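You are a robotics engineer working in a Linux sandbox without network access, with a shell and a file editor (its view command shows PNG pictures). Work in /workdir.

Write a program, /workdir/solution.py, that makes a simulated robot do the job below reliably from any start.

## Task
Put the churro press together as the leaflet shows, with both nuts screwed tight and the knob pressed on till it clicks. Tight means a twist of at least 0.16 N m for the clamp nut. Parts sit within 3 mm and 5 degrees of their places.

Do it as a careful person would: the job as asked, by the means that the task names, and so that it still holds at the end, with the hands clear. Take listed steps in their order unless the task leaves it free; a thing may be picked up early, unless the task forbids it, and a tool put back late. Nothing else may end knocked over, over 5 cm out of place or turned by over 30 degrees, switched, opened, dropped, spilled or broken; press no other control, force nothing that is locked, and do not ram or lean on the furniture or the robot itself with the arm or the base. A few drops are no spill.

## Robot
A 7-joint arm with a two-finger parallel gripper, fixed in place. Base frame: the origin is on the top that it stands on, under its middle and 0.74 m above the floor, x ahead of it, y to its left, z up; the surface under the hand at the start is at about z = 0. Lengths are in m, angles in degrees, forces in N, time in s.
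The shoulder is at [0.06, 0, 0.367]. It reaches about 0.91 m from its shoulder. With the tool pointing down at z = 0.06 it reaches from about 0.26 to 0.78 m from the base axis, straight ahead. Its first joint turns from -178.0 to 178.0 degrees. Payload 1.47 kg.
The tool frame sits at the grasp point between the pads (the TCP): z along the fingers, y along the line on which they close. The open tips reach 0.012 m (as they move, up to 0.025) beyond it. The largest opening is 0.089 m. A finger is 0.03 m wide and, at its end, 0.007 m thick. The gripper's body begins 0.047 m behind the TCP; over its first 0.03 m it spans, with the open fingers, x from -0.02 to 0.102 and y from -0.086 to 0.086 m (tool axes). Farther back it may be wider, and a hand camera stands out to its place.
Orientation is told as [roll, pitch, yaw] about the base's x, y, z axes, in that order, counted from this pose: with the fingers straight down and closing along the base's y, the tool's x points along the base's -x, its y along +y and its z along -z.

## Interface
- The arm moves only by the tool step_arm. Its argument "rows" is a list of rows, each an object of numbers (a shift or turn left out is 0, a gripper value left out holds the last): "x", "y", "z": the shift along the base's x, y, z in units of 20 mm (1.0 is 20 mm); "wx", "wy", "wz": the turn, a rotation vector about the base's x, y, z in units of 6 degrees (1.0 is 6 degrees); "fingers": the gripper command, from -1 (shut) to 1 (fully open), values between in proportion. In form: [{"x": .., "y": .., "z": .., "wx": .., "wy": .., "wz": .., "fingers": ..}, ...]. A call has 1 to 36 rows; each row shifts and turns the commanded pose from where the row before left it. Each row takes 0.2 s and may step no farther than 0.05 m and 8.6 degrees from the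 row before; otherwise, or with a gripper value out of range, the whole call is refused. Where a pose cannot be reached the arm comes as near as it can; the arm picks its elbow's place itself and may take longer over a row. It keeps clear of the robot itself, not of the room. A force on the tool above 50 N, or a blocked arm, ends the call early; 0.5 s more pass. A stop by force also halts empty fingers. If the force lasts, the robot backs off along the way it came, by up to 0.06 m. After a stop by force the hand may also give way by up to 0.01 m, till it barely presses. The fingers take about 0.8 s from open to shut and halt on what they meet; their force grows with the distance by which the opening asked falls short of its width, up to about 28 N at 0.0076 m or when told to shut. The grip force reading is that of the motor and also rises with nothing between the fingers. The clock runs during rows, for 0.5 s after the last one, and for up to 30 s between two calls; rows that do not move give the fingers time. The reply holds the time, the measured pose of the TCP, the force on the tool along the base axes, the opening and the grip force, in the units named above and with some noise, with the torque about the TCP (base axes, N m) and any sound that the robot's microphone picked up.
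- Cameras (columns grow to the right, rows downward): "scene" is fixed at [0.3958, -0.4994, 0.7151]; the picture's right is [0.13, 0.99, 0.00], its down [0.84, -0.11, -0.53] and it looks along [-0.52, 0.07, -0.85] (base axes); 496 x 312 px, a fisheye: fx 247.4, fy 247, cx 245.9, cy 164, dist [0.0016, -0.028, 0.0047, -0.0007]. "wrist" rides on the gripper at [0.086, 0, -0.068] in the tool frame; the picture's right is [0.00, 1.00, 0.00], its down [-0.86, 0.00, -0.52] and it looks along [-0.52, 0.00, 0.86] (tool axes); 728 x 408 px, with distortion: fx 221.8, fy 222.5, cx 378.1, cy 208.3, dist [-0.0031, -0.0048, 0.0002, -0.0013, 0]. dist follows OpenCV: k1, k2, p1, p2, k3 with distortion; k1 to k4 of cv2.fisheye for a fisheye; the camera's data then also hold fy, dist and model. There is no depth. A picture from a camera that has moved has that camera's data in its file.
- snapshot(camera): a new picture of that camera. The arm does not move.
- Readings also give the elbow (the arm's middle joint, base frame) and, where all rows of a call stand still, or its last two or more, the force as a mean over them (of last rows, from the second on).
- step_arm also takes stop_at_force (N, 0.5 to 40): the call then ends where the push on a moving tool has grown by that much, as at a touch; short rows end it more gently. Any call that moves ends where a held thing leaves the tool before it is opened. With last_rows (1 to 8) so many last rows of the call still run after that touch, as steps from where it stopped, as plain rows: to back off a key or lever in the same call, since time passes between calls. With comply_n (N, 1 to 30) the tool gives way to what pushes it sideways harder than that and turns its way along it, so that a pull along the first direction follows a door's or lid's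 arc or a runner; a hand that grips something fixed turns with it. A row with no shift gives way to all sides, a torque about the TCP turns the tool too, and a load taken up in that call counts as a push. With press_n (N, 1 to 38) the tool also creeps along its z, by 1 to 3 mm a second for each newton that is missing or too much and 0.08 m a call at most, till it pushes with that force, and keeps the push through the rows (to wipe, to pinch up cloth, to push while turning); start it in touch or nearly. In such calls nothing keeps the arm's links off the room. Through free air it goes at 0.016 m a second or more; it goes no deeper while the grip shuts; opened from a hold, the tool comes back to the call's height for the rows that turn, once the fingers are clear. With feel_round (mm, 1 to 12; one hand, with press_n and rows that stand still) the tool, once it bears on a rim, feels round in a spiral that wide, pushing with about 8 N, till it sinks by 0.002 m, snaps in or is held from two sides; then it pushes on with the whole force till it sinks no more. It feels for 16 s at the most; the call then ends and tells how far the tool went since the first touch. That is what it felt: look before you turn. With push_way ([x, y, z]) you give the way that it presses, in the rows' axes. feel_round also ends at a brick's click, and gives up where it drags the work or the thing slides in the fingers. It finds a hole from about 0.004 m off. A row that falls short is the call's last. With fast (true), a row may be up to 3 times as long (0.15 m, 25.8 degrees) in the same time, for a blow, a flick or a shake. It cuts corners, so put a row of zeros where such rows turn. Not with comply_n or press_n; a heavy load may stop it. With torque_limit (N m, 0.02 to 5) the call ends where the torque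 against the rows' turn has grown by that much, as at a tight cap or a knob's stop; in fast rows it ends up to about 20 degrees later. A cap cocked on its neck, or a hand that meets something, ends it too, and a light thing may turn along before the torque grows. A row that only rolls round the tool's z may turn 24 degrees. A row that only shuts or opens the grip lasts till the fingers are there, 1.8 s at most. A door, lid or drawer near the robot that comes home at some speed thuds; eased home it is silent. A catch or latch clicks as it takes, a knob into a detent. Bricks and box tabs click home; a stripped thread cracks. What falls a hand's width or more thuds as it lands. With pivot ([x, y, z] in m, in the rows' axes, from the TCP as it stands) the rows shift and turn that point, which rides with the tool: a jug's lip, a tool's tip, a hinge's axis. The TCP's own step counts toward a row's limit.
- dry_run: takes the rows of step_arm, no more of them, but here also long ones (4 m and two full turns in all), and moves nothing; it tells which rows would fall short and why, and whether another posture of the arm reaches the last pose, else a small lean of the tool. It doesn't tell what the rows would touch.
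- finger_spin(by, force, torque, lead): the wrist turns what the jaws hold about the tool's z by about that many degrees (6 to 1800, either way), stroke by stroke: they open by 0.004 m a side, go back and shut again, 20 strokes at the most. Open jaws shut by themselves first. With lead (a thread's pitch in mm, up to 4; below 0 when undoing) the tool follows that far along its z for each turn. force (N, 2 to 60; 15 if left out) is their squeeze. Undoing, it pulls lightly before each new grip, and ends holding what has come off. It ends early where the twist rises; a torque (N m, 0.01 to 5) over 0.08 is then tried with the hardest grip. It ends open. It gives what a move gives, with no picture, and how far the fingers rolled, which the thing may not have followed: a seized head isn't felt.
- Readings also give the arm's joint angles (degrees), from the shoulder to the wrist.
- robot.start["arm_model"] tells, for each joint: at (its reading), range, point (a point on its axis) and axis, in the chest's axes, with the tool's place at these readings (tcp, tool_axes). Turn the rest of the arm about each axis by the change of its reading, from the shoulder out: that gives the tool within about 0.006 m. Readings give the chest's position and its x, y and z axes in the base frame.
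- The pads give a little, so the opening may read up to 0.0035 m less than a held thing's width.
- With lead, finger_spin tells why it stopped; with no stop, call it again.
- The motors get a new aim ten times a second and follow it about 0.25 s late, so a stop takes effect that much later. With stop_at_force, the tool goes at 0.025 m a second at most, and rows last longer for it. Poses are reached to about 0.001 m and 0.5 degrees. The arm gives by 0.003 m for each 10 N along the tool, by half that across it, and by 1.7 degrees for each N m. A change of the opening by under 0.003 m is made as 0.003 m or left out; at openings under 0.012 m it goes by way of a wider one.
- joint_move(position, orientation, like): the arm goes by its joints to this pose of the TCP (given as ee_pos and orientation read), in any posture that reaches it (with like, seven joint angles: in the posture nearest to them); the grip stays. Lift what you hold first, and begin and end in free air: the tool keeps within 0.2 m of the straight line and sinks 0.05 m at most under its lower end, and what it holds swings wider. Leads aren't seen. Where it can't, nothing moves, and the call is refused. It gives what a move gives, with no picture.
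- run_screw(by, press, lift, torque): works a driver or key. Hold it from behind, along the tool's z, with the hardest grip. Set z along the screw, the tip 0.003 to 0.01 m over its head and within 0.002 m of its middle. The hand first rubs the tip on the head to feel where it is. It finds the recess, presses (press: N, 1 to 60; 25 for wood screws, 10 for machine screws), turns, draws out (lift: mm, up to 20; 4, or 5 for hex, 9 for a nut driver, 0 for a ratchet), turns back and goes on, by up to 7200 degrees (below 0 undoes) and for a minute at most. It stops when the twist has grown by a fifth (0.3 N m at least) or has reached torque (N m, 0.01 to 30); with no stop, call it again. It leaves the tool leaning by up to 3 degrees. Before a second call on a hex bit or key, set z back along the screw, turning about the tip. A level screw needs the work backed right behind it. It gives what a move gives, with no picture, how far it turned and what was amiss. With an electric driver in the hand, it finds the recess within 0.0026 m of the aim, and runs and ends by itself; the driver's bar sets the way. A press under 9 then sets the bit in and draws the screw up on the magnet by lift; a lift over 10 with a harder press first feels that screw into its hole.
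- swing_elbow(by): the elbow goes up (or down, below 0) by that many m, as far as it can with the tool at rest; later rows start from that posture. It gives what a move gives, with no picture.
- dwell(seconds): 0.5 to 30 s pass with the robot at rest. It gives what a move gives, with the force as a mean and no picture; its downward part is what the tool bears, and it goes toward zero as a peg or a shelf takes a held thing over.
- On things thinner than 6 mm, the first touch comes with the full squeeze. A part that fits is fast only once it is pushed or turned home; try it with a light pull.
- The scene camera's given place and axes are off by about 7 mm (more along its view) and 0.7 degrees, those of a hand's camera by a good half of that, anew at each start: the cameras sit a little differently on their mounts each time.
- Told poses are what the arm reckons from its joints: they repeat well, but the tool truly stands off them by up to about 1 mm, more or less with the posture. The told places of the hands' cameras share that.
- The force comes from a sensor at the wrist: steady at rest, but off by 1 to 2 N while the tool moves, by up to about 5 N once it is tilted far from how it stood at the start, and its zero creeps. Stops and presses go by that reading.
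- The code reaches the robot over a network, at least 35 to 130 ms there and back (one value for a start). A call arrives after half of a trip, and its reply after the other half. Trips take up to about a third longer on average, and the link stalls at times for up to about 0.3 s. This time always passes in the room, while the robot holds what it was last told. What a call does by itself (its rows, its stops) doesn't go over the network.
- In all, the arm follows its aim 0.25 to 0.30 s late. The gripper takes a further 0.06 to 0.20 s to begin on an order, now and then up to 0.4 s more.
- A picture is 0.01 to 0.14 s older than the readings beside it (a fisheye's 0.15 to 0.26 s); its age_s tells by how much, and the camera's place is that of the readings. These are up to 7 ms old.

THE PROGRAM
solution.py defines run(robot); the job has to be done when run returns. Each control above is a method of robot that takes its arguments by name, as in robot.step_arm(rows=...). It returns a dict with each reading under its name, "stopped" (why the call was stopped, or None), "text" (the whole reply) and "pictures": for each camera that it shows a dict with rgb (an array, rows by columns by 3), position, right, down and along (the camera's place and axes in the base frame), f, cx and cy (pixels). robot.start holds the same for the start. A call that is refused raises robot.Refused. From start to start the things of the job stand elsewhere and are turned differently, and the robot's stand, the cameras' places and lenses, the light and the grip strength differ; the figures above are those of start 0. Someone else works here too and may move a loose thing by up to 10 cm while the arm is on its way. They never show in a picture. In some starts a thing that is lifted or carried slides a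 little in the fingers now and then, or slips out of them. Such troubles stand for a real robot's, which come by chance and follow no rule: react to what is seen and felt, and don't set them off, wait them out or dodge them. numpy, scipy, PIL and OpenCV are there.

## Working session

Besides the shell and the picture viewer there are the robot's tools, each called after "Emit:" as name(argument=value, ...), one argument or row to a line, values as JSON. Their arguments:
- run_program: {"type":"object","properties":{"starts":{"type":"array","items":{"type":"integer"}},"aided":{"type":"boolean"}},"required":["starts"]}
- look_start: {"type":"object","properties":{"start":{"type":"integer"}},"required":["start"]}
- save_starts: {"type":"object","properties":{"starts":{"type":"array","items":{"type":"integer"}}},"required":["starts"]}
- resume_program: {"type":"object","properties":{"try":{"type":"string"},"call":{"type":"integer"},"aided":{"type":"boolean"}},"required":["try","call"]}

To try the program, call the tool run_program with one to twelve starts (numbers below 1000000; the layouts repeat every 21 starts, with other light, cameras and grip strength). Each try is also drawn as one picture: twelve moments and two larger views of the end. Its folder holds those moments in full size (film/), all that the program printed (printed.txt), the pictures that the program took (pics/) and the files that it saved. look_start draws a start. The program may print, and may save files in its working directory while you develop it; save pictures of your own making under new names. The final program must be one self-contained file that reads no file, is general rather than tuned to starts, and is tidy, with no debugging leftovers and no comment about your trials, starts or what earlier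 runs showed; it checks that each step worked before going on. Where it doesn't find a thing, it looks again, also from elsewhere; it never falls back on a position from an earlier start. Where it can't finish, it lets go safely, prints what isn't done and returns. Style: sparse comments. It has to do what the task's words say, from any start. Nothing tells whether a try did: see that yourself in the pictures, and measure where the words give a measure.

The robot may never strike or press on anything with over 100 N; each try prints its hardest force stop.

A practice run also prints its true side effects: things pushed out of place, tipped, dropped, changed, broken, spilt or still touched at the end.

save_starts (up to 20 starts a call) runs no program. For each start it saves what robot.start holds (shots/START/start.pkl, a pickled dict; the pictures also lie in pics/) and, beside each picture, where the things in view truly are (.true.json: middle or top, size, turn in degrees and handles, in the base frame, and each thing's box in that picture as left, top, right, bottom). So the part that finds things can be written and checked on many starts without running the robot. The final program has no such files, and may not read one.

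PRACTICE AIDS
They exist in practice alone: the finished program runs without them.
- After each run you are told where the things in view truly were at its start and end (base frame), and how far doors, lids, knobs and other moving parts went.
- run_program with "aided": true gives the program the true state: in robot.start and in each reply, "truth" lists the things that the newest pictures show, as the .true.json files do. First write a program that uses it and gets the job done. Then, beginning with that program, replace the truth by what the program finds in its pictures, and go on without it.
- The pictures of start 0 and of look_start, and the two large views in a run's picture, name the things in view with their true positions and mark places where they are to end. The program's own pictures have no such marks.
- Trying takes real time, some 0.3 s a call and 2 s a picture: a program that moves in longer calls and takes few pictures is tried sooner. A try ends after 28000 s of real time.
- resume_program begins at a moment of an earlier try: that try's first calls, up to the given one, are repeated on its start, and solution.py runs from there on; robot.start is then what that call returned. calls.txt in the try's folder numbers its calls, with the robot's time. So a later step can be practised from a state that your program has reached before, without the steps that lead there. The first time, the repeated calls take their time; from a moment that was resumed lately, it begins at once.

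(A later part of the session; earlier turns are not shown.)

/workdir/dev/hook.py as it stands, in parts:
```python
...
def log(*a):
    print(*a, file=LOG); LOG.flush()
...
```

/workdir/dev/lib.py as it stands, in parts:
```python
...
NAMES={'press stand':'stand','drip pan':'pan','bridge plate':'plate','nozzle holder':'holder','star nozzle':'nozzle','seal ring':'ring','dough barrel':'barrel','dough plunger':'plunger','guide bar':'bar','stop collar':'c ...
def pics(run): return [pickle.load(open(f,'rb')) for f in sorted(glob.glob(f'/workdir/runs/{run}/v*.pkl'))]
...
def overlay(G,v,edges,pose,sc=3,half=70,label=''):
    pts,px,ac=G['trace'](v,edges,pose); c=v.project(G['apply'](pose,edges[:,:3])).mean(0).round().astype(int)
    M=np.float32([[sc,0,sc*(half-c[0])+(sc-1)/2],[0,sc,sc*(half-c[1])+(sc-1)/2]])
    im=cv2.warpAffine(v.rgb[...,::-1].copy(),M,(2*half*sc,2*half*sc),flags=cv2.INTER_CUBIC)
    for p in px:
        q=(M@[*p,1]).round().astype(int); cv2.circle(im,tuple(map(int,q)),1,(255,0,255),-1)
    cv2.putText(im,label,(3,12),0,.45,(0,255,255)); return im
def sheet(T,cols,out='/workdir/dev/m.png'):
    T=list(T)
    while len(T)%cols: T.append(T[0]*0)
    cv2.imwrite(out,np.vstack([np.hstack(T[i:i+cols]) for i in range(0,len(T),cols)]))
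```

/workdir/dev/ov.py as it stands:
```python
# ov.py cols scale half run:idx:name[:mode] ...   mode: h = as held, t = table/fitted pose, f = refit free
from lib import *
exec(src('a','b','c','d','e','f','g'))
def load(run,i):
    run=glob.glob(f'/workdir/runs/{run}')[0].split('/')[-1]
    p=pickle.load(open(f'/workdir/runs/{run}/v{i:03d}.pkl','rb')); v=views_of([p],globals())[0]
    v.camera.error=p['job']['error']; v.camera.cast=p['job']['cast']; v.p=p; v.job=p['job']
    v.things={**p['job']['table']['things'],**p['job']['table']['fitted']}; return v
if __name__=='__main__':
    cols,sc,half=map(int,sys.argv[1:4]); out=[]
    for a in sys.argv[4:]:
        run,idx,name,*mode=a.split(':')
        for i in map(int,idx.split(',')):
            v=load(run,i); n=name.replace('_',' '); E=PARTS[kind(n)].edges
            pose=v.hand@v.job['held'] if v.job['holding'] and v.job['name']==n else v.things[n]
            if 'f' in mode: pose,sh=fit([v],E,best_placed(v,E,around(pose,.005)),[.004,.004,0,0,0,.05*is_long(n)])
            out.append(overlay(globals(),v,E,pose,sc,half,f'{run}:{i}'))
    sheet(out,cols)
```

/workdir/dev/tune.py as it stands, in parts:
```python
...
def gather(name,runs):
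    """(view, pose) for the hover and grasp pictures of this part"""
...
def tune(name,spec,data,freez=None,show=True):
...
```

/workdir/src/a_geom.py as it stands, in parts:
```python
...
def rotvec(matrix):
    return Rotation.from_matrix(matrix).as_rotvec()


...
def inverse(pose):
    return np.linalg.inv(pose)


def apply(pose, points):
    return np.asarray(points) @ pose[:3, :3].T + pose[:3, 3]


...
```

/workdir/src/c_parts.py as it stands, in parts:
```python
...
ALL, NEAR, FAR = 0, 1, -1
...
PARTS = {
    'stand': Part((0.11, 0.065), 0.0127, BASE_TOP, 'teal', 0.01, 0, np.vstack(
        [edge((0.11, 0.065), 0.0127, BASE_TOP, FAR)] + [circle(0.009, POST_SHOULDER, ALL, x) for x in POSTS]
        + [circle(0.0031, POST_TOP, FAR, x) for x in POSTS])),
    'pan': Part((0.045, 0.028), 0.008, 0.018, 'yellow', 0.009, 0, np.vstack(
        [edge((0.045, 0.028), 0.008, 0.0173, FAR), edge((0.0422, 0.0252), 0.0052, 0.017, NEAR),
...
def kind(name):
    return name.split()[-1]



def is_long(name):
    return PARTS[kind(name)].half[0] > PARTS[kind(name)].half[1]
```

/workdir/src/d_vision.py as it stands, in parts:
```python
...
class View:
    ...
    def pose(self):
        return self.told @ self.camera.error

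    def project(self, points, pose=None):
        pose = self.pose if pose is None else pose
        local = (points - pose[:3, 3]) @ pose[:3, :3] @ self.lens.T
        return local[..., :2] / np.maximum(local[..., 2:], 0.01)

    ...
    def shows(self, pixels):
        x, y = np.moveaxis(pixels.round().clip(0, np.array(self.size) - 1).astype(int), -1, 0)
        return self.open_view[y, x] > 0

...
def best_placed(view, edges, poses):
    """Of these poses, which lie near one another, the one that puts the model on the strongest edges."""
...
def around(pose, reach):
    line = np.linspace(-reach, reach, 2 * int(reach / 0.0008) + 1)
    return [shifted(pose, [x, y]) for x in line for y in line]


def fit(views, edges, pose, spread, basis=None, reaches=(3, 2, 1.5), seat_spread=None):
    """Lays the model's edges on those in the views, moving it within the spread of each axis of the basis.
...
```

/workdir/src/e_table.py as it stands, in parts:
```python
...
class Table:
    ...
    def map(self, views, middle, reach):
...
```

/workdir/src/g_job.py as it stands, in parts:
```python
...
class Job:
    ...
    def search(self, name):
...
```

View /workdir/dev/m.png

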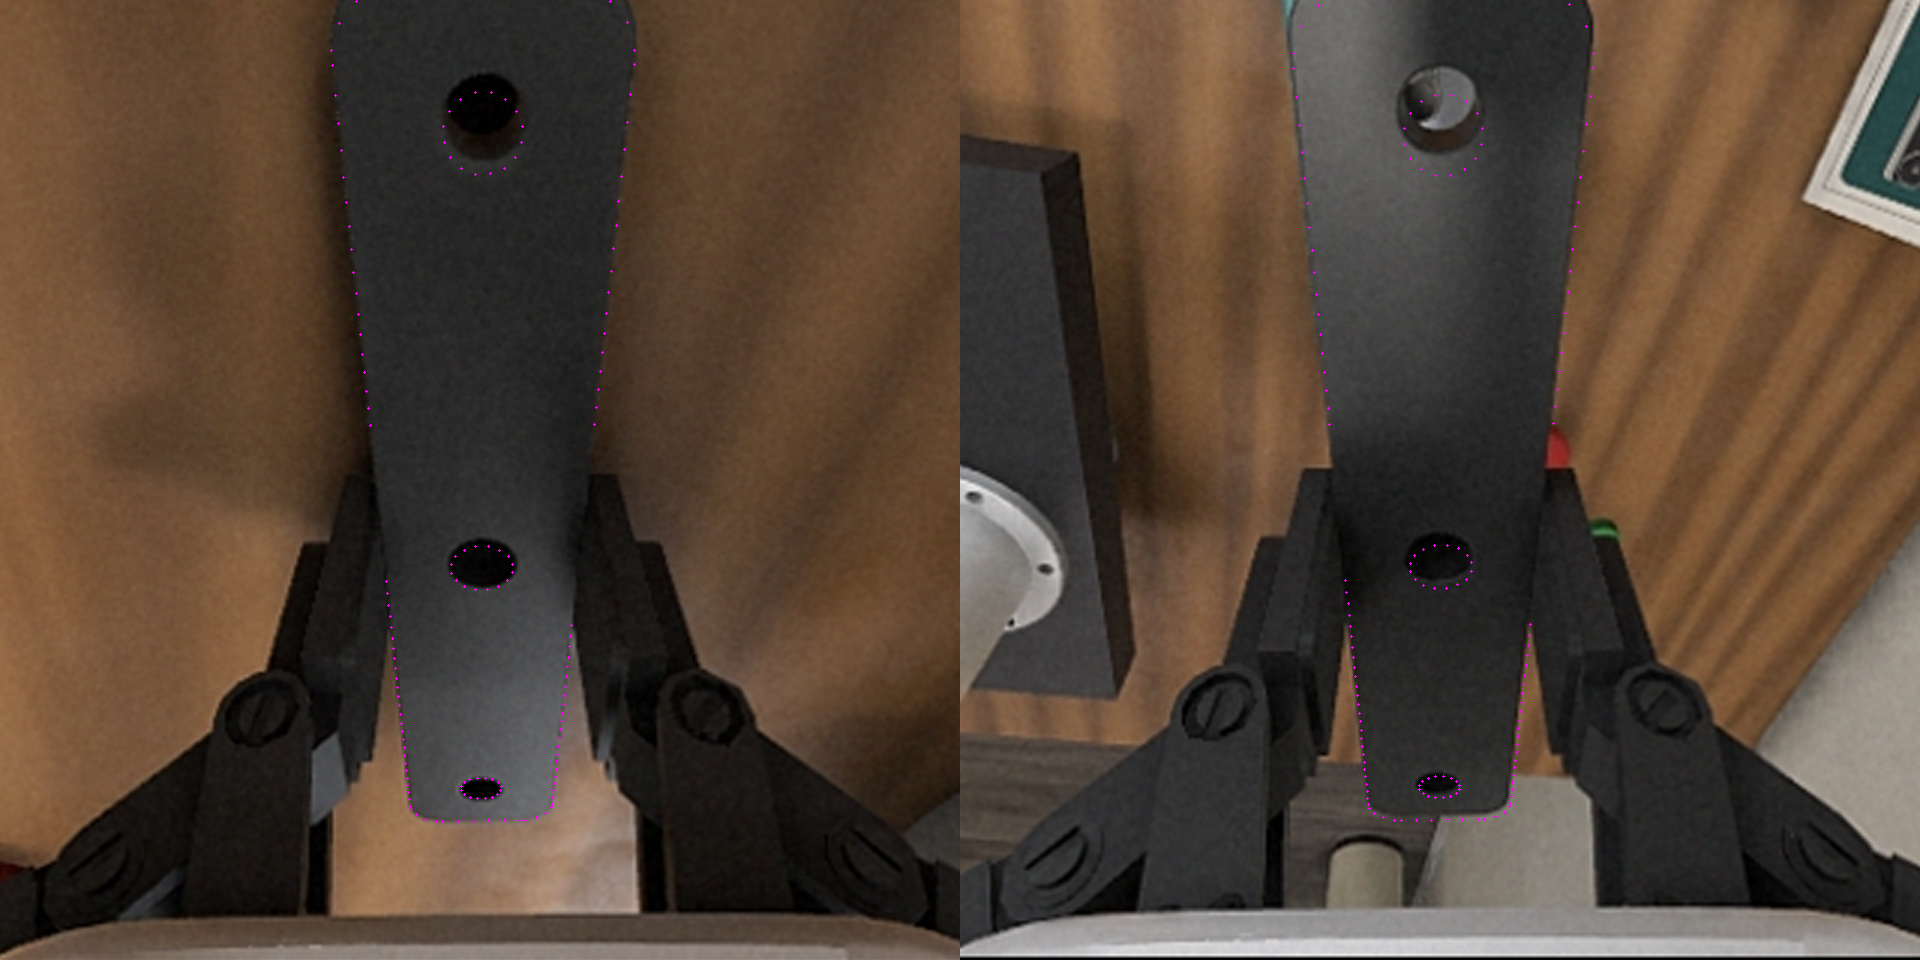

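```bash
cd /workdir/dev; cat > t12.py <<'E'
from ov import *
import glob
for run in ('022_start28','022_start33'):
    n=len(glob.glob(f'/workdir/runs/{run}/v*.pkl'))-1
    v=load(run,n); print(run,{k:p[:2,3].round(3) for k,p in v.job['table']['things'].items()})
    v=load(run,11); print({k:p[:2,3].round(3) for k,p in v.job['table']['things'].items() if 'nut' in k})
# hand-to-camera consistency
for run in ('022_start32','022_start21'):
    M=[inverse(u.hand)@u.told for u in (load(run,i) for i in range(0,75))]
    d=np.array([np.r_[m[:3,3]*1e3,np.degrees(rotvec(m[:3,:3]@M[0][:3,:3].T))] for m in M]); print(np.median(d,0),d.std(0),abs(d-np.median(d,0)).max(0))
# most oblique close views of some parts
T=[]
for name in ('knob','holder','nozzle','plunger'):
    best=[]
    for run in ('022_start21','022_start26','022_start27','022_start31'):
        for i in range(12,70):
            v=load(run,i); p=v.job['table']['things'].get(name)
            if p is None: continue
            c=p[:3,3]+[0,0,.02]; d=v.pose[:3,3]-c; px=v.project(c[None])
            if v.shows(px+[[0,0],[25,0],[-25,0],[0,25],[0,-25]]).all() and np.linalg.norm(d)<.27 and d@v.pose[:3,2]<-.05: best.append((d[2]/np.linalg.norm(d),run,i))
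    for s,run,i in sorted(best)[:2]:
        v=load(run,i); T.append(overlay(globals(),v,PARTS[name].edges,v.things[name],4,45,f'{run}:{i} {s:.2f}'))
sheet(T,4)
E
python3 t12.py; grep -m2 -A3 snapshot ../runs/022_start21/calls.txt | cut -c1-300
```

```text
022_start28 {'leaflet': array([0.446, 0.315]), 'stand': array([0.256, 0.1  ]), 'knob': array([ 0.318, -0.27 ]), 'collar': array([ 0.344, -0.062]), 'rest': array([0.354, 0.29 ]), 'second nut': array([0.071, 0.513])}
{'first nut': array([-0.002, -0.174]), 'second nut': array([0.072, 0.514])}
022_start33 {'leaflet': array([0.768, 0.139]), 'stand': array([0.444, 0.09 ]), 'knob': array([ 0.49 , -0.088]), 'collar': array([ 0.2  , -0.234]), 'rest': array([0.668, 0.166]), 'second nut': array([ 0.307, -0.061])}
{'first nut': array([0.572, 0.05 ]), 'second nut': array([ 0.312, -0.06 ])}
[ 86.7365  -0.1859 -67.9976   0.034    0.049    0.0059] [0.2461 0.2208 0.2238 0.0681 0.0808 0.0361] [0.6719 0.7672 0.773  0.1984 0.2701 0.0782]
[ 86.4664   0.1678 -67.9974   0.0058  -0.014    0.0107] [0.2402 0.2361 0.1951 0.0433 0.0379 0.0295] [0.6941 0.611  0.6512 0.1306 0.1021 0.0804]
4 6.9 s snapshot
5 9.4 s step_arm
6 9.5 s snapshot
7 12.0 s step_arm
8 12.1 s snapshot
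9 14.8 s step_arm
```

View /workdir/dev/m.png

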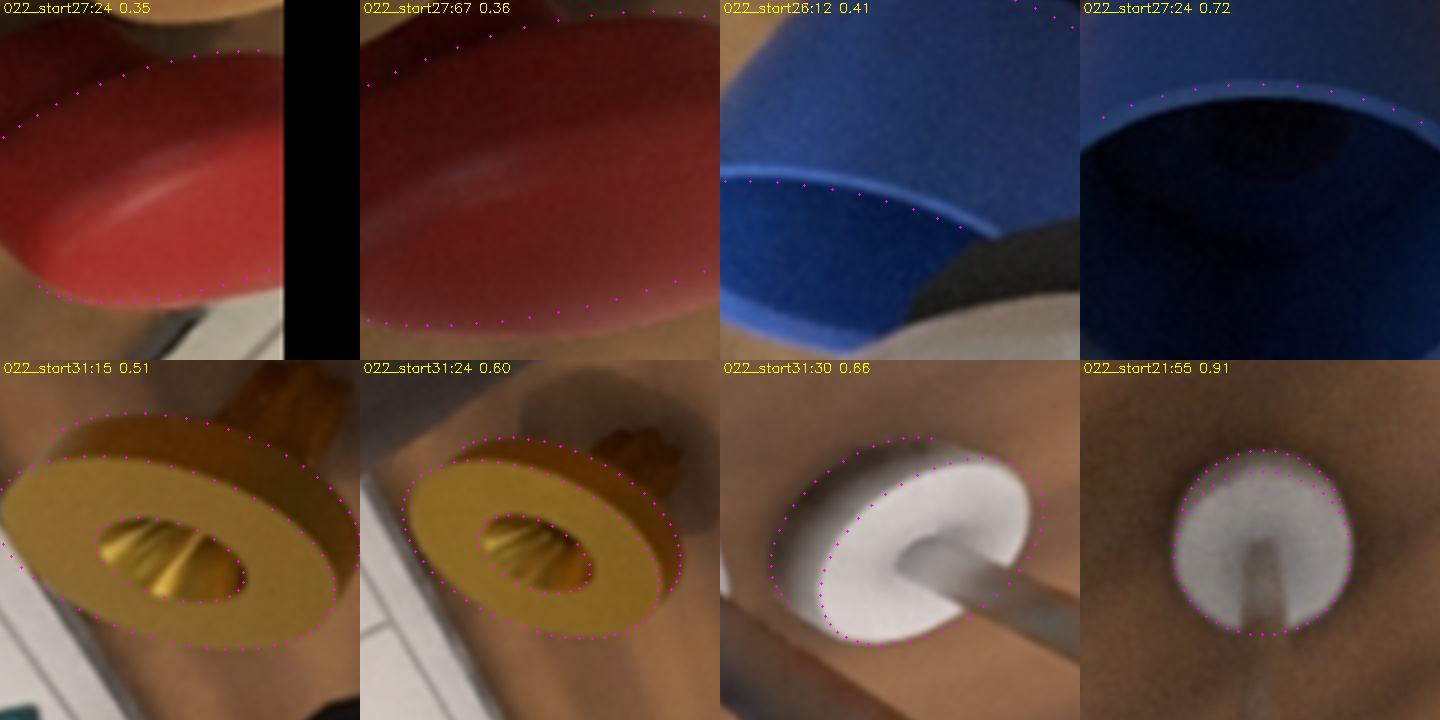

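```bash
cd /workdir; for r in 022_start28 022_start33; do grep -A8 'verify first nut' runs/$r/log.txt | grep -E 'step_' | tail -1 | cut -c1-200; grep -A4 'hover_over second nut' runs/$r/log.txt | cut -c1-220; done; grep -h finge runs/022_start{21,25,33}/log.txt | sed -E 's/.*J (\[[^]]*\])/\1/' | cut -c1-150
```

```text
   #291 step_ 2 t 761.0 [0.3325, 0.0808, 0.3341] [1.9, 0.2, 12.6] F [0.1, -0.5, 0.1] M [0.07, 0.01, -0.02] op 0.0597 0.0 J [-15, -42, 24, 148, 19, 73, 165] 
> hover_over second nut
   #293 dry would fall short: row 3, 4, 5, 6, 7, 8, 9, 10, 11, 12, 13, 14, 15, 16, 17, 18, 19, 20, 21, 22, 23 (row 3: the arm would meet the robot's body; short by 0.005 m 
   #294 dry would fall short: row 3, 4, 5, 6, 7, 8, 9, 10, 11, 12, 13, 14, 15, 16, 17, 18, 19, 20, 21, 22, 23 (row 3: the arm would meet the robot's body; short by 0.011 m 
   #295 dry would fall short: row 4, 5, 6, 7, 8, 9, 10, 11, 12, 13, 14, 15, 16, 17, 18, 19, 20, 21, 22, 23 (row 4: the arm would meet the robot's body; short by 0.025 m and
   #296 dry would fall short: row 3, 4, 5, 6, 7, 8, 9, 10, 11, 12, 13, 14, 15, 16, 17, 18, 19, 20, 21, 22, 23, 24 (row 3: the arm would meet the robot's body; short by 0.01
   #462 step_ 2 t 824.2 [0.383, 0.0414, 0.3212] [-0.4, -1.2, 70.0] F [-0.1, -0.7, -1.0] M [0.1, -0.01, 0.0] op 0.0601 0.0 J [-68, -61, 55, 141, 48, 87, 74] 
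> hover_over second nut
   #464 dry would fall short: row 16 (row 16: the arm would meet the robot's body; short by 0.016 m and 0.0 degrees; another posture of the arm reaches the last pose)
   #465 dry would fall short: row 18 (row 18: the arm would meet the robot's body; short by 0.017 m and 0.0 degrees; another posture of the arm reaches the last pose)
   #466 dry would fall short: row 14 (row 14: the arm would meet the robot's body; short by 0.017 m and 0.0 degrees; another posture of the arm reaches the last pose)
   #467 dry would fall short: row 20 (row 20: the arm would meet the robot's body; short by 0.017 m and 0.0 degrees; another posture of the arm reaches the last pose)
[-32, 7, -35, 121, 5, 54, 145] ['fingers rolled: 1050.0', 'strokes: 7']
[-25, 8, -43, 121, 7, 53, 154] ['fingers rolled: 910.0', 'strokes: 6']
[-36, 7, -32, 121, 6, 53, -1] ['fingers rolled: 182.0', 'strokes: 4', 'stopped: the twist at the wrist rose to the torque asked for']
[-49, -13, -1, 141, -1, 51, 162] ['fingers rolled: 1060.0', 'strokes: 7']
[-45, -12, -5, 140, -2, 52, 154] ['fingers rolled: 890.0', 'strokes: 6']
[-26, -13, -23, 141, -7, 51, -8] ['fingers rolled: 362.0', 'strokes: 5', 'stopped: the twist at the wrist rose to the torque asked for']
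! put_in Slipped it slipped out of the fingers
[20, 10, -8, 116, 1, 55, 159] ['fingers rolled: 1060.0', 'strokes: 7']
[18, 9, -7, 117, 2, 53, 158] ['fingers rolled: 900.0', 'strokes: 6']
[7, 9, 5, 117, -1, 53, 2] ['fingers rolled: 182.0', 'strokes: 4', 'stopped: the twist at the wrist rose to the torque asked for']
[24, 4, 6, 123, 0, 53, 148] ['fingers rolled: 1050.0', 'strokes: 7']
[21, 4, 9, 123, 0, 53, 148] ['fingers rolled: 900.0', 'strokes: 6']
[16, 4, 14, 124, -1, 52, -2] ['fingers rolled: 204.0', 'strokes: 4', 'stopped: the twist at the wrist rose to the torque asked for']
! put_in Slipped it slipped out of the fingers
! put_in Slipped it slipped out of the fingers
! put_in Slipped it slipped out of the fingers
[4, -24, 4, 151, 2, 53, 7] ['fingers rolled: 911.0', 'strokes: 6']
[-80, -85, 64, 144, 67, 101, 149] ['fingers rolled: 920.0', 'strokes: 6']
[-68, -62, 64, 147, 55, 79, 72] ['fingers rolled: 324.0', 'strokes: 4', 'stopped: the twist at the wrist rose to the torque asked for']
```

```bash
cd /workdir/dev; cat > t13.py <<'E'
from ov import *
import sys
H={k:p.height for k,p in PARTS.items()}; H['plunger']=.152
for d in sorted(sum([glob.glob(f'/workdir/runs/{g}') for g in sys.argv[1:]],[])):
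    run=d.split('/')[-1]; P=pics(run)
    if len(P)<12 or not P[0]['truth']: continue
    last={}; touched=set(); out=[]; err=[]
    for i,p in enumerate(P):
        j=p['job']
        if j['name']: touched.add(kind(j['name']))
        T=[(NAMES.get(t['name']),np.array(t['centre'])) for t in p['truth']]
        for n,c in T:
            if n and n!='nut':
                if n in last and n not in touched and np.linalg.norm(c-last[n])>0.004: out.append(f'{n}@{i} {np.round((c-last[n])*1e3)}')
                last[n]=c
        if j['holding']:
            v=load(run,i); n=kind(j['name'])
            nxt=P[min(i+1,len(P)-1)]['job']; held=nxt['held'] if nxt['name']==j['name'] and nxt['held'] is not None else j['held']
            e=apply(v.hand@held,[0,0,H[n]/2]); c=[c for m,c in T if m==n]
            if c and e[2]>0.05:
                c=min(c,key=lambda c:np.linalg.norm(c-e)); r=v.hand[:3,:3].T@(c-e)*1e3
                if np.linalg.norm(r)<20: err.append((n,i,r))
    print(run,'moved:',out); E_=np.array([r for *_,r in err]); m=np.median(E_,0); print('   median',m.round(1),[(n,i,*map(float,r.round(1))) for n,i,r in err if np.linalg.norm(r-m)>1.6])
E
python3 t13.py '019*' '02[012]*'
```

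```text
020_start7 moved: []
   median [ 0.1 -0.3 -0.5] []
020_start9 moved: []
   median [ 0.   0.3 -0. ] [('plunger', 66, -12.3, 0.5, 6.4), ('plunger', 67, -6.8, 0.6, 6.4), ('plunger', 68, -6.0, 0.2, 6.9), ('plunger', 69, -6.2, 0.5, 6.8), ('plunger', 70, -5.7, 0.4, 6.8)]
021_start15 moved: []
   median [-0.4 -0.   0. ] []
021_start9 moved: []
   median [ 0.4 -0.3 -0.1] [('collar', 86, 1.8, 0.6, -1.3)]
022_start21 moved: []
   median [ 0.8 -0.3 -0.2] [('plunger', 56, 0.2, 0.8, 1.1), ('plunger', 57, -0.2, 0.1, 1.5), ('collar', 88, 2.5, 0.1, -1.8)]
022_start25 moved: []
   median [ 0.7 -0.2 -0.1] [('collar', 99, 2.3, -0.4, -1.4)]
022_start26 moved: []
   median [-0.2 -0.  -0.1] [('barrel', 44, -1.8, 0.3, -0.7), ('collar', 76, 1.2, 0.4, -1.9), ('collar', 77, 0.9, -0.4, -2.0)]
022_start27 moved: []
   median [-0.2 -0.8 -0.1] [('barrel', 47, -3.1, -0.5, 0.5), ('barrel', 48, -3.5, -1.0, -0.2), ('barrel', 49, -2.7, -1.2, 0.0), ('barrel', 50, -3.0, -1.2, 0.6), ('collar', 82, 1.4, -0.5, -1.9)]
022_start28 moved: []
   median [-0.8 -0.5  0. ] [('plate', 19, 0.8, -1.1, -0.2), ('ring', 36, 2.3, -0.4, -3.4), ('bar', 53, -2.4, -0.1, 0.1), ('bar', 55, -2.8, 0.2, -0.3), ('bar', 56, -2.4, -0.6, 0.4), ('bar', 57, -2.6, -0.7, -0.0), ('nut', 65, -2.9, -0.6, 0.3)]
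022_start29 moved: ['nozzle@33 [ -6. -87.   0.]']
   median [2.8 0.4 0.2] [('plate', 21, 1.1, 0.8, 0.9)]
022_start31 moved: []
   median [ 0.4 -0.4 -0.2] []
022_start32 moved: []
   median [ 1.9  0.2 -0. ] [('plate', 20, -0.6, 0.6, 0.6), ('holder', 40, -0.6, 0.2, -0.2), ('holder', 41, 0.3, -0.3, 0.2), ('nozzle', 46, -0.6, 0.6, -0.5), ('ring', 51, -1.0, 0.1, 0.3), ('barrel', 56, -0.3, 0.1, 0.3), ('barrel', 57, -0.1, 0.4, 0.1), ('plunger', 63, 0.1, 0.9, -0.1)]
022_start33 moved: []
   median [ 0.4 -0.6  0.1] [('plunger', 78, 1.9, 0.6, 0.8), ('plunger', 79, 1.7, 0.7, 1.2)]
```

```bash
cd /workdir/dev; cat tune.py | head -60; cat > t14.py <<'E'
from ov import *
import sys,re
H={k:p.height for k,p in PARTS.items()}; H['plunger']=.152
EV=[]
for d in sorted(sum([glob.glob(f'/workdir/runs/{g}') for g in ('02[012]*',)],[])):
    run=d.split('/')[-1]; L=open(d+'/log.txt').read().split('\n'); pic=[]
    for l in L:
        m=re.search(r'picture v(\d+)',l)
        if m: pic.append(int(m[1]))
        if l.startswith('> close_on'): name=l.split('close_on ')[1].split(' (')[0]; direct=l.endswith('True)')
        if l.startswith('< close_on True') and direct: EV.append((run,name,pic[-3:]))
pickle.dump(EV,open('ev.pkl','wb')); print(len(EV))
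R={}
for run,name,idx in EV:
    a,b,c=V=[load(run,i) for i in idx]; n=kind(name); E_=PARTS[n].edges; p0=c.things[name]; yaw=0.05*is_long(n)
    t=[np.array(t['centre']) for v in (c,b) for t in v.p['truth'] if NAMES.get(t['name'])==n]
    if not t: continue
    t=min(t,key=lambda t:np.linalg.norm(t[:2]-p0[:2,3]))
    pa=fit([c],E_,best_placed(c,E_,around(p0,.005)),[.003,.003,0,0,0,yaw])[0]
    pb=fit([c],E_,p0,[.003,.003,.0015,0,0,yaw])[0]
    pc=fit([b,c],E_,p0,[.003,.003,.0015,0,0,yaw])[0]
    pd=fit([a,b,c],E_,p0,[.003,.003,.0015,0,0,yaw])[0]
    R.setdefault(n,[]).append([(p[:2,3]-t[:2])@c.hand[:2,0]*1e3 for p in (p0,pa,pb,pc,pd)]+[(p[2,3]-p0[2,3])*1e3 for p in (pb,pc,pd)])
for n,r in R.items(): r=np.array(r); print(n.ljust(8),len(r),r.mean(0).round(1),r.std(0).round(1),abs(r).max(0)[:5].round(1))
r=np.vstack(list(R.values())); print(np.sqrt((r**2).mean(0)).round(2))
E
python3 t14.py
```

```text
from ov import *
import re
def gather(name,runs):
    """(view, pose) for the hover and grasp pictures of this part"""
    out=[]
    for run in runs:
        L=open(f'/workdir/runs/{run}/log.txt').read().split('\n'); cur=None
        for k,l in enumerate(L):
            m=re.match(r'> locate v(\d+) (.*)',l)
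            if m and kind(m[2])==name and 'None' not in L[k+1]:
                v=load(run,int(m[1])); x,y,z,h=map(float,re.findall(r'-?[\d.]+',L[k+1])[:4]); v.what='hover'; out.append((v,flat(x/1e3,y/1e3,np.radians(h),z/1e3)))
            m=re.match(r'> close_on (.*?) \(',l)
            if m: cur=m[1] if kind(m[1])==name else None
            if l.startswith('< close_on'): cur=None
            m=re.search(r'picture v(\d+)',l)
            if m and cur:
                v=load(run,int(m[1])); v.what='grasp'; out.append((v,v.things[cur]))
    return out
def build(spec): return np.vstack([edge(*s) if not np.isscalar(s[0]) else circle(*s) for s in spec]), np.concatenate([[i]*len(edge(*s) if not np.isscalar(s[0]) else circle(*s)) for i,s in enumerate(spec)])
def tune(name,spec,data,freez=None,show=True):
    E0,comp=build(spec); K=len(spec); d=np.zeros((K,2)); lg=is_long(name)
    poses=[best_placed(v,E0,around(p,.004)) for v,p in data]
    for it,reach in enumerate((3,3,2,2,1.5)):
        E=E0.copy(); E[:,:3]+=E0[:,3:6]*d[comp,:1]+UP*d[comp,1:]
        H=np.zeros((2*K,2*K)); g=np.zeros(2*K); res=[]
        for i,(v,_) in enumerate(data):
            poses[i],sh=fit([v],E,poses[i],[.004,.004,0,0,0,.05*lg],reaches=(reach,)); P=poses[i]
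            EE=np.c_[E]; pts,px,ac=trace(v,EE,P); idx=[np.flatnonzero((E[:,:3]==q).all(1))[0] for q in pts]
            if len(idx)<10 or sh<.3: continue
            off,st=nearest_edges(v,px,ac,reach); w=(st>1.5)/(1+(off/(reach/3))**2)
            def der(dp): return ((v.project(apply(P,pts+dp*1e-4))-px)*ac).sum(1)*10 # px per mm
            Jr,Jz=der(E[idx,3:6]),der(UP); J=np.zeros((len(idx),2*K)); J[np.arange(len(idx)),2*comp[idx]]=Jr; J[np.arange(len(idx)),2*comp[idx]+1]=Jz
            B=np.c_[der(np.array([1.,0,0])),der(np.array([0,1.,0])),der(np.cross(UP,pts)*10)*lg]
            A=B.T*w; Pm=np.diag(w)-A.T@np.linalg.solve(A@B+1e-3*np.eye(3),A); H+=J.T@Pm@J; g+=J.T@Pm@off
            res.append((v.what,sh,[np.mean(abs(off[comp[idx]==k])<.6) if (comp[idx]==k).any() else np.nan for k in range(K)],[np.median(st[comp[idx]==k]) if (comp[idx]==k).any() else np.nan for k in range(K)]))
        pr=np.tile([3.,3.],K)
        if freez is not None: pr[1::2]=[3 if k in freez else 1e6 for k in range(K)]
        d+=np.linalg.solve(H+np.diag(pr),g-pr*d.ravel()*1e3).reshape(K,2)*1e-3
    print(name,len(res),'views; dr,dz mm:',(d*1e3).round(2).tolist())
    for what in('hover','grasp'):
        r=[x for x in res if x[0]==what]
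        if r: print('  ',what,len(r),'share %.2f'%np.mean([x[1] for x in r]),np.nanmean([x[2] for x in r],0).round(2),'strength',np.nanmedian([x[3] for x in r],0).round(1))
    return E,poses
def old_hovers(name):
    import t7
    out=[]
    for run in ['010_start12','010_start14','010_start15','010_start16','010_start18','010_start19']:
        P,V,cam,W=t7.prep(run); H=t7.calib(V,W)
        for n in LOOSE:
            if kind(n)==name:
                T=[x for x in truth(P) if x[0]==name]; b=min(T,key=lambda x:np.linalg.norm(x[1][:2]-W.things[n][:2,3])); pose=flat(*b[1][:2],b[2]*is_long(n),0.004*(name=='nozzle' and b[1][2]>.021))
                v=min(H,key=lambda v:gap(v.hand,pose)); v.what='hover'
                if gap(v.hand,pose)<.1: out.append((v,pose))
    return out
127
pan      13 [-0.6 -0.8 -0.7 -0.7 -0.7  0.2  0.1  0. ] [0.6 0.6 0.6 0.5 0.5 0.6 0.8 0.8] [1.7 1.9 1.7 1.6 1.6]
plate    16 [-0.2 -0.2 -0.2 -0.1 -0.1  0.2  0.3  0.3] [0.6 0.5 0.5 0.5 0.5 0.6 0.6 0.6] [1.1 1.2 1.2 1.1 1.1]
holder   13 [-0.3 -0.5  0.1  0.2  0.1  0.6  0.8  0.8] [0.4 1.  0.5 0.4 0.4 0.6 0.7 0.7] [1.1 3.4 1.  0.8 0.8]
nozzle   11 [-0.5 -0.6 -0.6 -0.5 -0.6 -0.   0.  -0. ] [0.6 0.7 0.5 0.5 0.5 0.7 0.7 0.7] [1.3 1.6 1.5 1.3 1.4]
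ring     11 [ 0.   0.3 -0.8 -0.6 -0.7 -1.2 -1.  -1.1] [0.6 0.8 0.7 0.6 0.6 0.6 0.7 0.7] [1.1 1.4 2.  1.6 1.4]
barrel   11 [ 0.4  0.4  0.4  0.2  0.1  0.  -0.2 -0.3] [0.5 0.7 0.8 0.5 0.4 0.6 0.5 0.5] [1.2 1.7 1.7 0.9 0.9]
plunger  11 [-0.3 -0.4 -0.6 -0.7 -0.7 -0.7 -1.  -1.1] [0.3 0.4 0.4 0.3 0.4 0.4 0.6 0.6] [0.7 1.2 1.3 1.3 1.2]
bar      11 [-0.2 -0.3 -0.2 -0.2 -0.2 -0.  -0.  -0. ] [0.6 1.3 0.6 0.6 0.6 0.6 0.6 0.6] [1.4 3.  1.6 1.5 1.5]
nut      16 [-0.  -0.1 -0.4 -0.2 -0.3 -0.3 -0.1 -0.3] [0.8 1.1 1.2 0.7 0.6 0.5 0.6 0.6] [1.7 2.7 2.7 1.6 1.3]
collar   7 [-0.1  0.2 -0.4 -0.7 -0.8 -0.5 -0.9 -1. ] [0.7 0.8 0.9 0.7 0.6 0.3 0.3 0.4] [1.2 1.8 1.7 1.5 1.4]
knob     7 [-0.4 -0.6 -0.2 -0.5 -0.5  0.6  0.1  0. ] [0.4 0.4 0.1 0.2 0.2 0.6 0.5 0.6] [1.  1.2 0.5 0.7 0.8]
[0.65 0.95 0.85 0.7  0.69 0.75 0.84 0.87]
```

```bash
cd /workdir/dev; cat > t15.py <<'E'
from tune import *
runs=[d.split('/')[-1] for d in sorted(glob.glob('/workdir/runs/02[12]*'))]
S={'holder':[(0.0295,0.044),(0.0295,0.0145,NEAR),(0.0267,0.044)],
'nozzle':[(0.024,0.037),(0.024,0.029,NEAR),(0.011,0.037)],
'knob':[(0.024,0.0275,FAR),(0.024,0.0165,NEAR)],
'ring':[(0.025,0.008,FAR),(0.025,0,NEAR),(0.018,0.008,NEAR),(0.018,0.0,FAR)],
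'collar':[(0.014,0.012),(0.014,0,NEAR),(0.0055,0.012)],
'barrel':[(0.0255,0.11),(0.0225,0.11)],
'plunger':[(0.021,0.016),(0.021,0,NEAR)],
'nut':[(0.0155,0.015),(0.0155,0,NEAR),(0.004,0.015)]}
T=[]
for n,spec in S.items():
    data=gather(n,runs)[:40]; E_,poses=tune(n,spec,data,freez=None if n in('knob','ring') else [1] if n not in ('barrel',) else [])
    k=[i for i,(v,_) in enumerate(data) if v.what=='grasp'][1]; T.append(overlay(globals(),data[k][0],E_,poses[k],3,60 if n!='barrel' else 60,n))
sheet(T,4)
E
python3 t15.py 2>&1 | grep -v -i warn
```

```text
holder 28 views; dr,dz mm: [[0.21, -0.0], [0.19, -0.7], [0.61, 0.0]]
   hover 14 share 0.78 [0.93 0.96 0.5 ] strength [15.1  8.8  7.3]
   grasp 14 share 0.70 [0.75 0.8  0.57] strength [11.3  8.4  8. ]
nozzle 23 views; dr,dz mm: [[0.99, -0.0], [0.59, -0.63], [-0.27, 0.0]]
   hover 13 share 0.87 [0.92 0.79 0.88] strength [ 7.8  4.7 12.1]
   grasp 10 share 0.95 [0.88 0.95 0.94] strength [11.4  5.8 19. ]
knob 18 views; dr,dz mm: [[-0.56, 0.85], [-0.4, -0.31]]
   hover 9 share 0.97 [0.94 0.89] strength [8.3 6.6]
   grasp 9 share 0.79 [0.58 0.91] strength [5.3 7.1]
ring 26 views; dr,dz mm: [[-0.19, -0.41], [-0.41, 0.43], [-0.12, -0.72], [0.17, 0.91]]
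   hover 13 share 0.87 [0.98 0.77 0.99 0.68] strength [ 9.6  8.1 10.9  6.4]
   grasp 13 share 0.76 [0.79 0.78 0.9  0.6 ] strength [ 6.5  5.2 10.   2.3]
collar 16 views; dr,dz mm: [[-0.06, -0.0], [-0.5, 1.18], [-0.1, 0.0]]
   hover 8 share 0.94 [0.93 0.91 0.95] strength [10.8  6.7 14.4]
   grasp 8 share 0.82 [0.76 0.78 0.87] strength [5.2 5.  8.1]
barrel 22 views; dr,dz mm: [[-0.05, 0.0], [-0.15, -0.0]]
   hover 11 share 0.89 [0.84 0.84] strength [17.2 21.5]
   grasp 11 share 0.76 [0.66 0.71] strength [17.7 19. ]
Traceback (most recent call last):
  File "/workdir/dev/t15.py", line 13, in <module>
    data=gather(n,runs)[:40]; E_,poses=tune(n,spec,data,freez=None if n in('knob','ring') else [1] if n not in ('barrel',) else [])
         ~~~~~~^^^^^^^^
  File "/workdir/dev/tune.py", line 17, in gather
    v=load(run,int(m[1])); v.what='grasp'; out.append((v,v.things[cur]))
                                                         ~~~~~~~~^^^^^
KeyError: 'plunger'
```

View /workdir/dev/m.png

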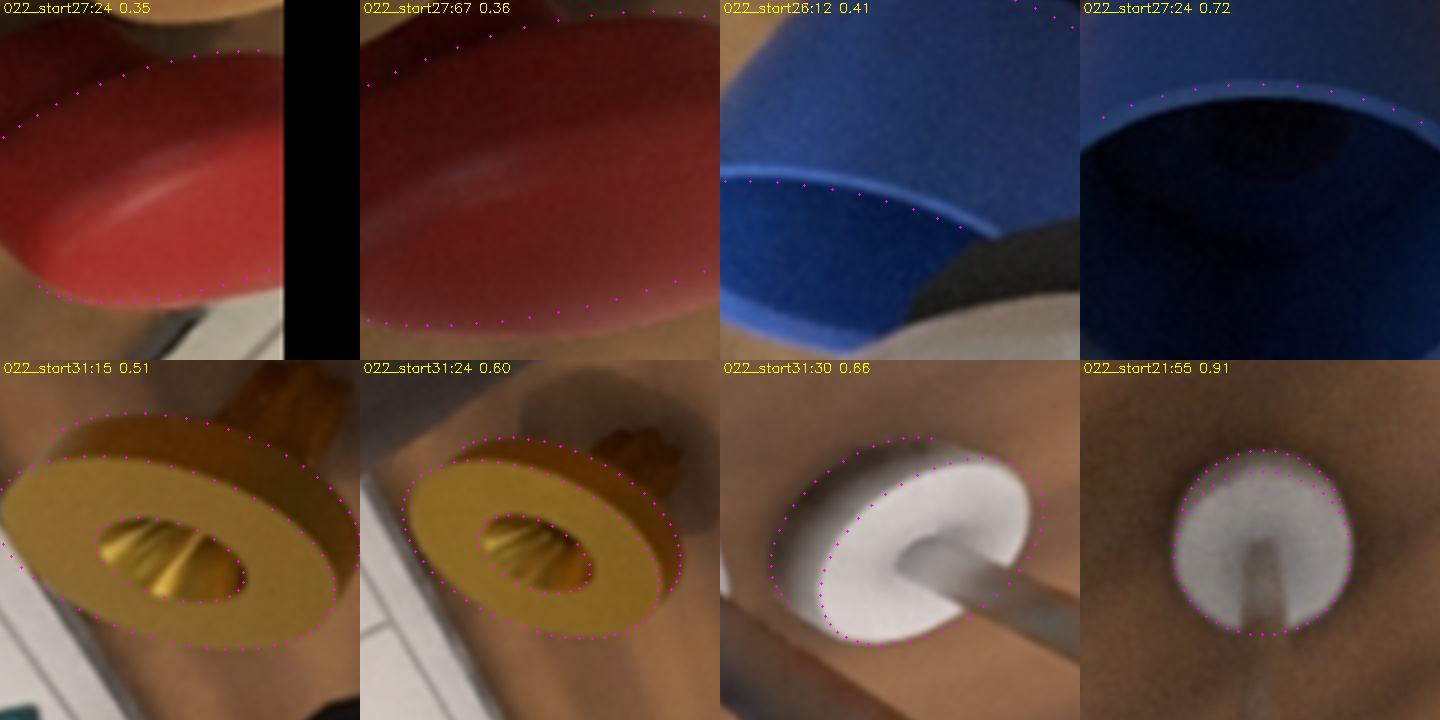

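```bash
cd /workdir/dev; sed -i "s/if m and cur:/if m and cur and cur in load(run,int(m[1])).things:/" tune.py; sed -i "s/^for n,spec in S.items():/for n,spec in [(k,S[k]) for k in ('plunger','nut','knob','collar')]:/" t15.py; python3 t15.py 2>&1 | grep -v -i warn | head -6
```

```text
plunger 30 views; dr,dz mm: [[0.29, -0.0], [0.31, 0.37]]
   hover 14 share 0.84 [0.8  0.86] strength [15.3 10.9]
   grasp 16 share 0.74 [0.65 0.91] strength [14.4 10.3]
nut 40 views; dr,dz mm: [[-0.34, -0.0], [-0.73, -0.79], [0.17, 0.0]]
   hover 20 share 0.71 [0.68 0.37 0.86] strength [5.8 2.7 7.7]
   grasp 20 share 0.57 [0.5  0.47 0.79] strength [5.7 2.  6.5]
```

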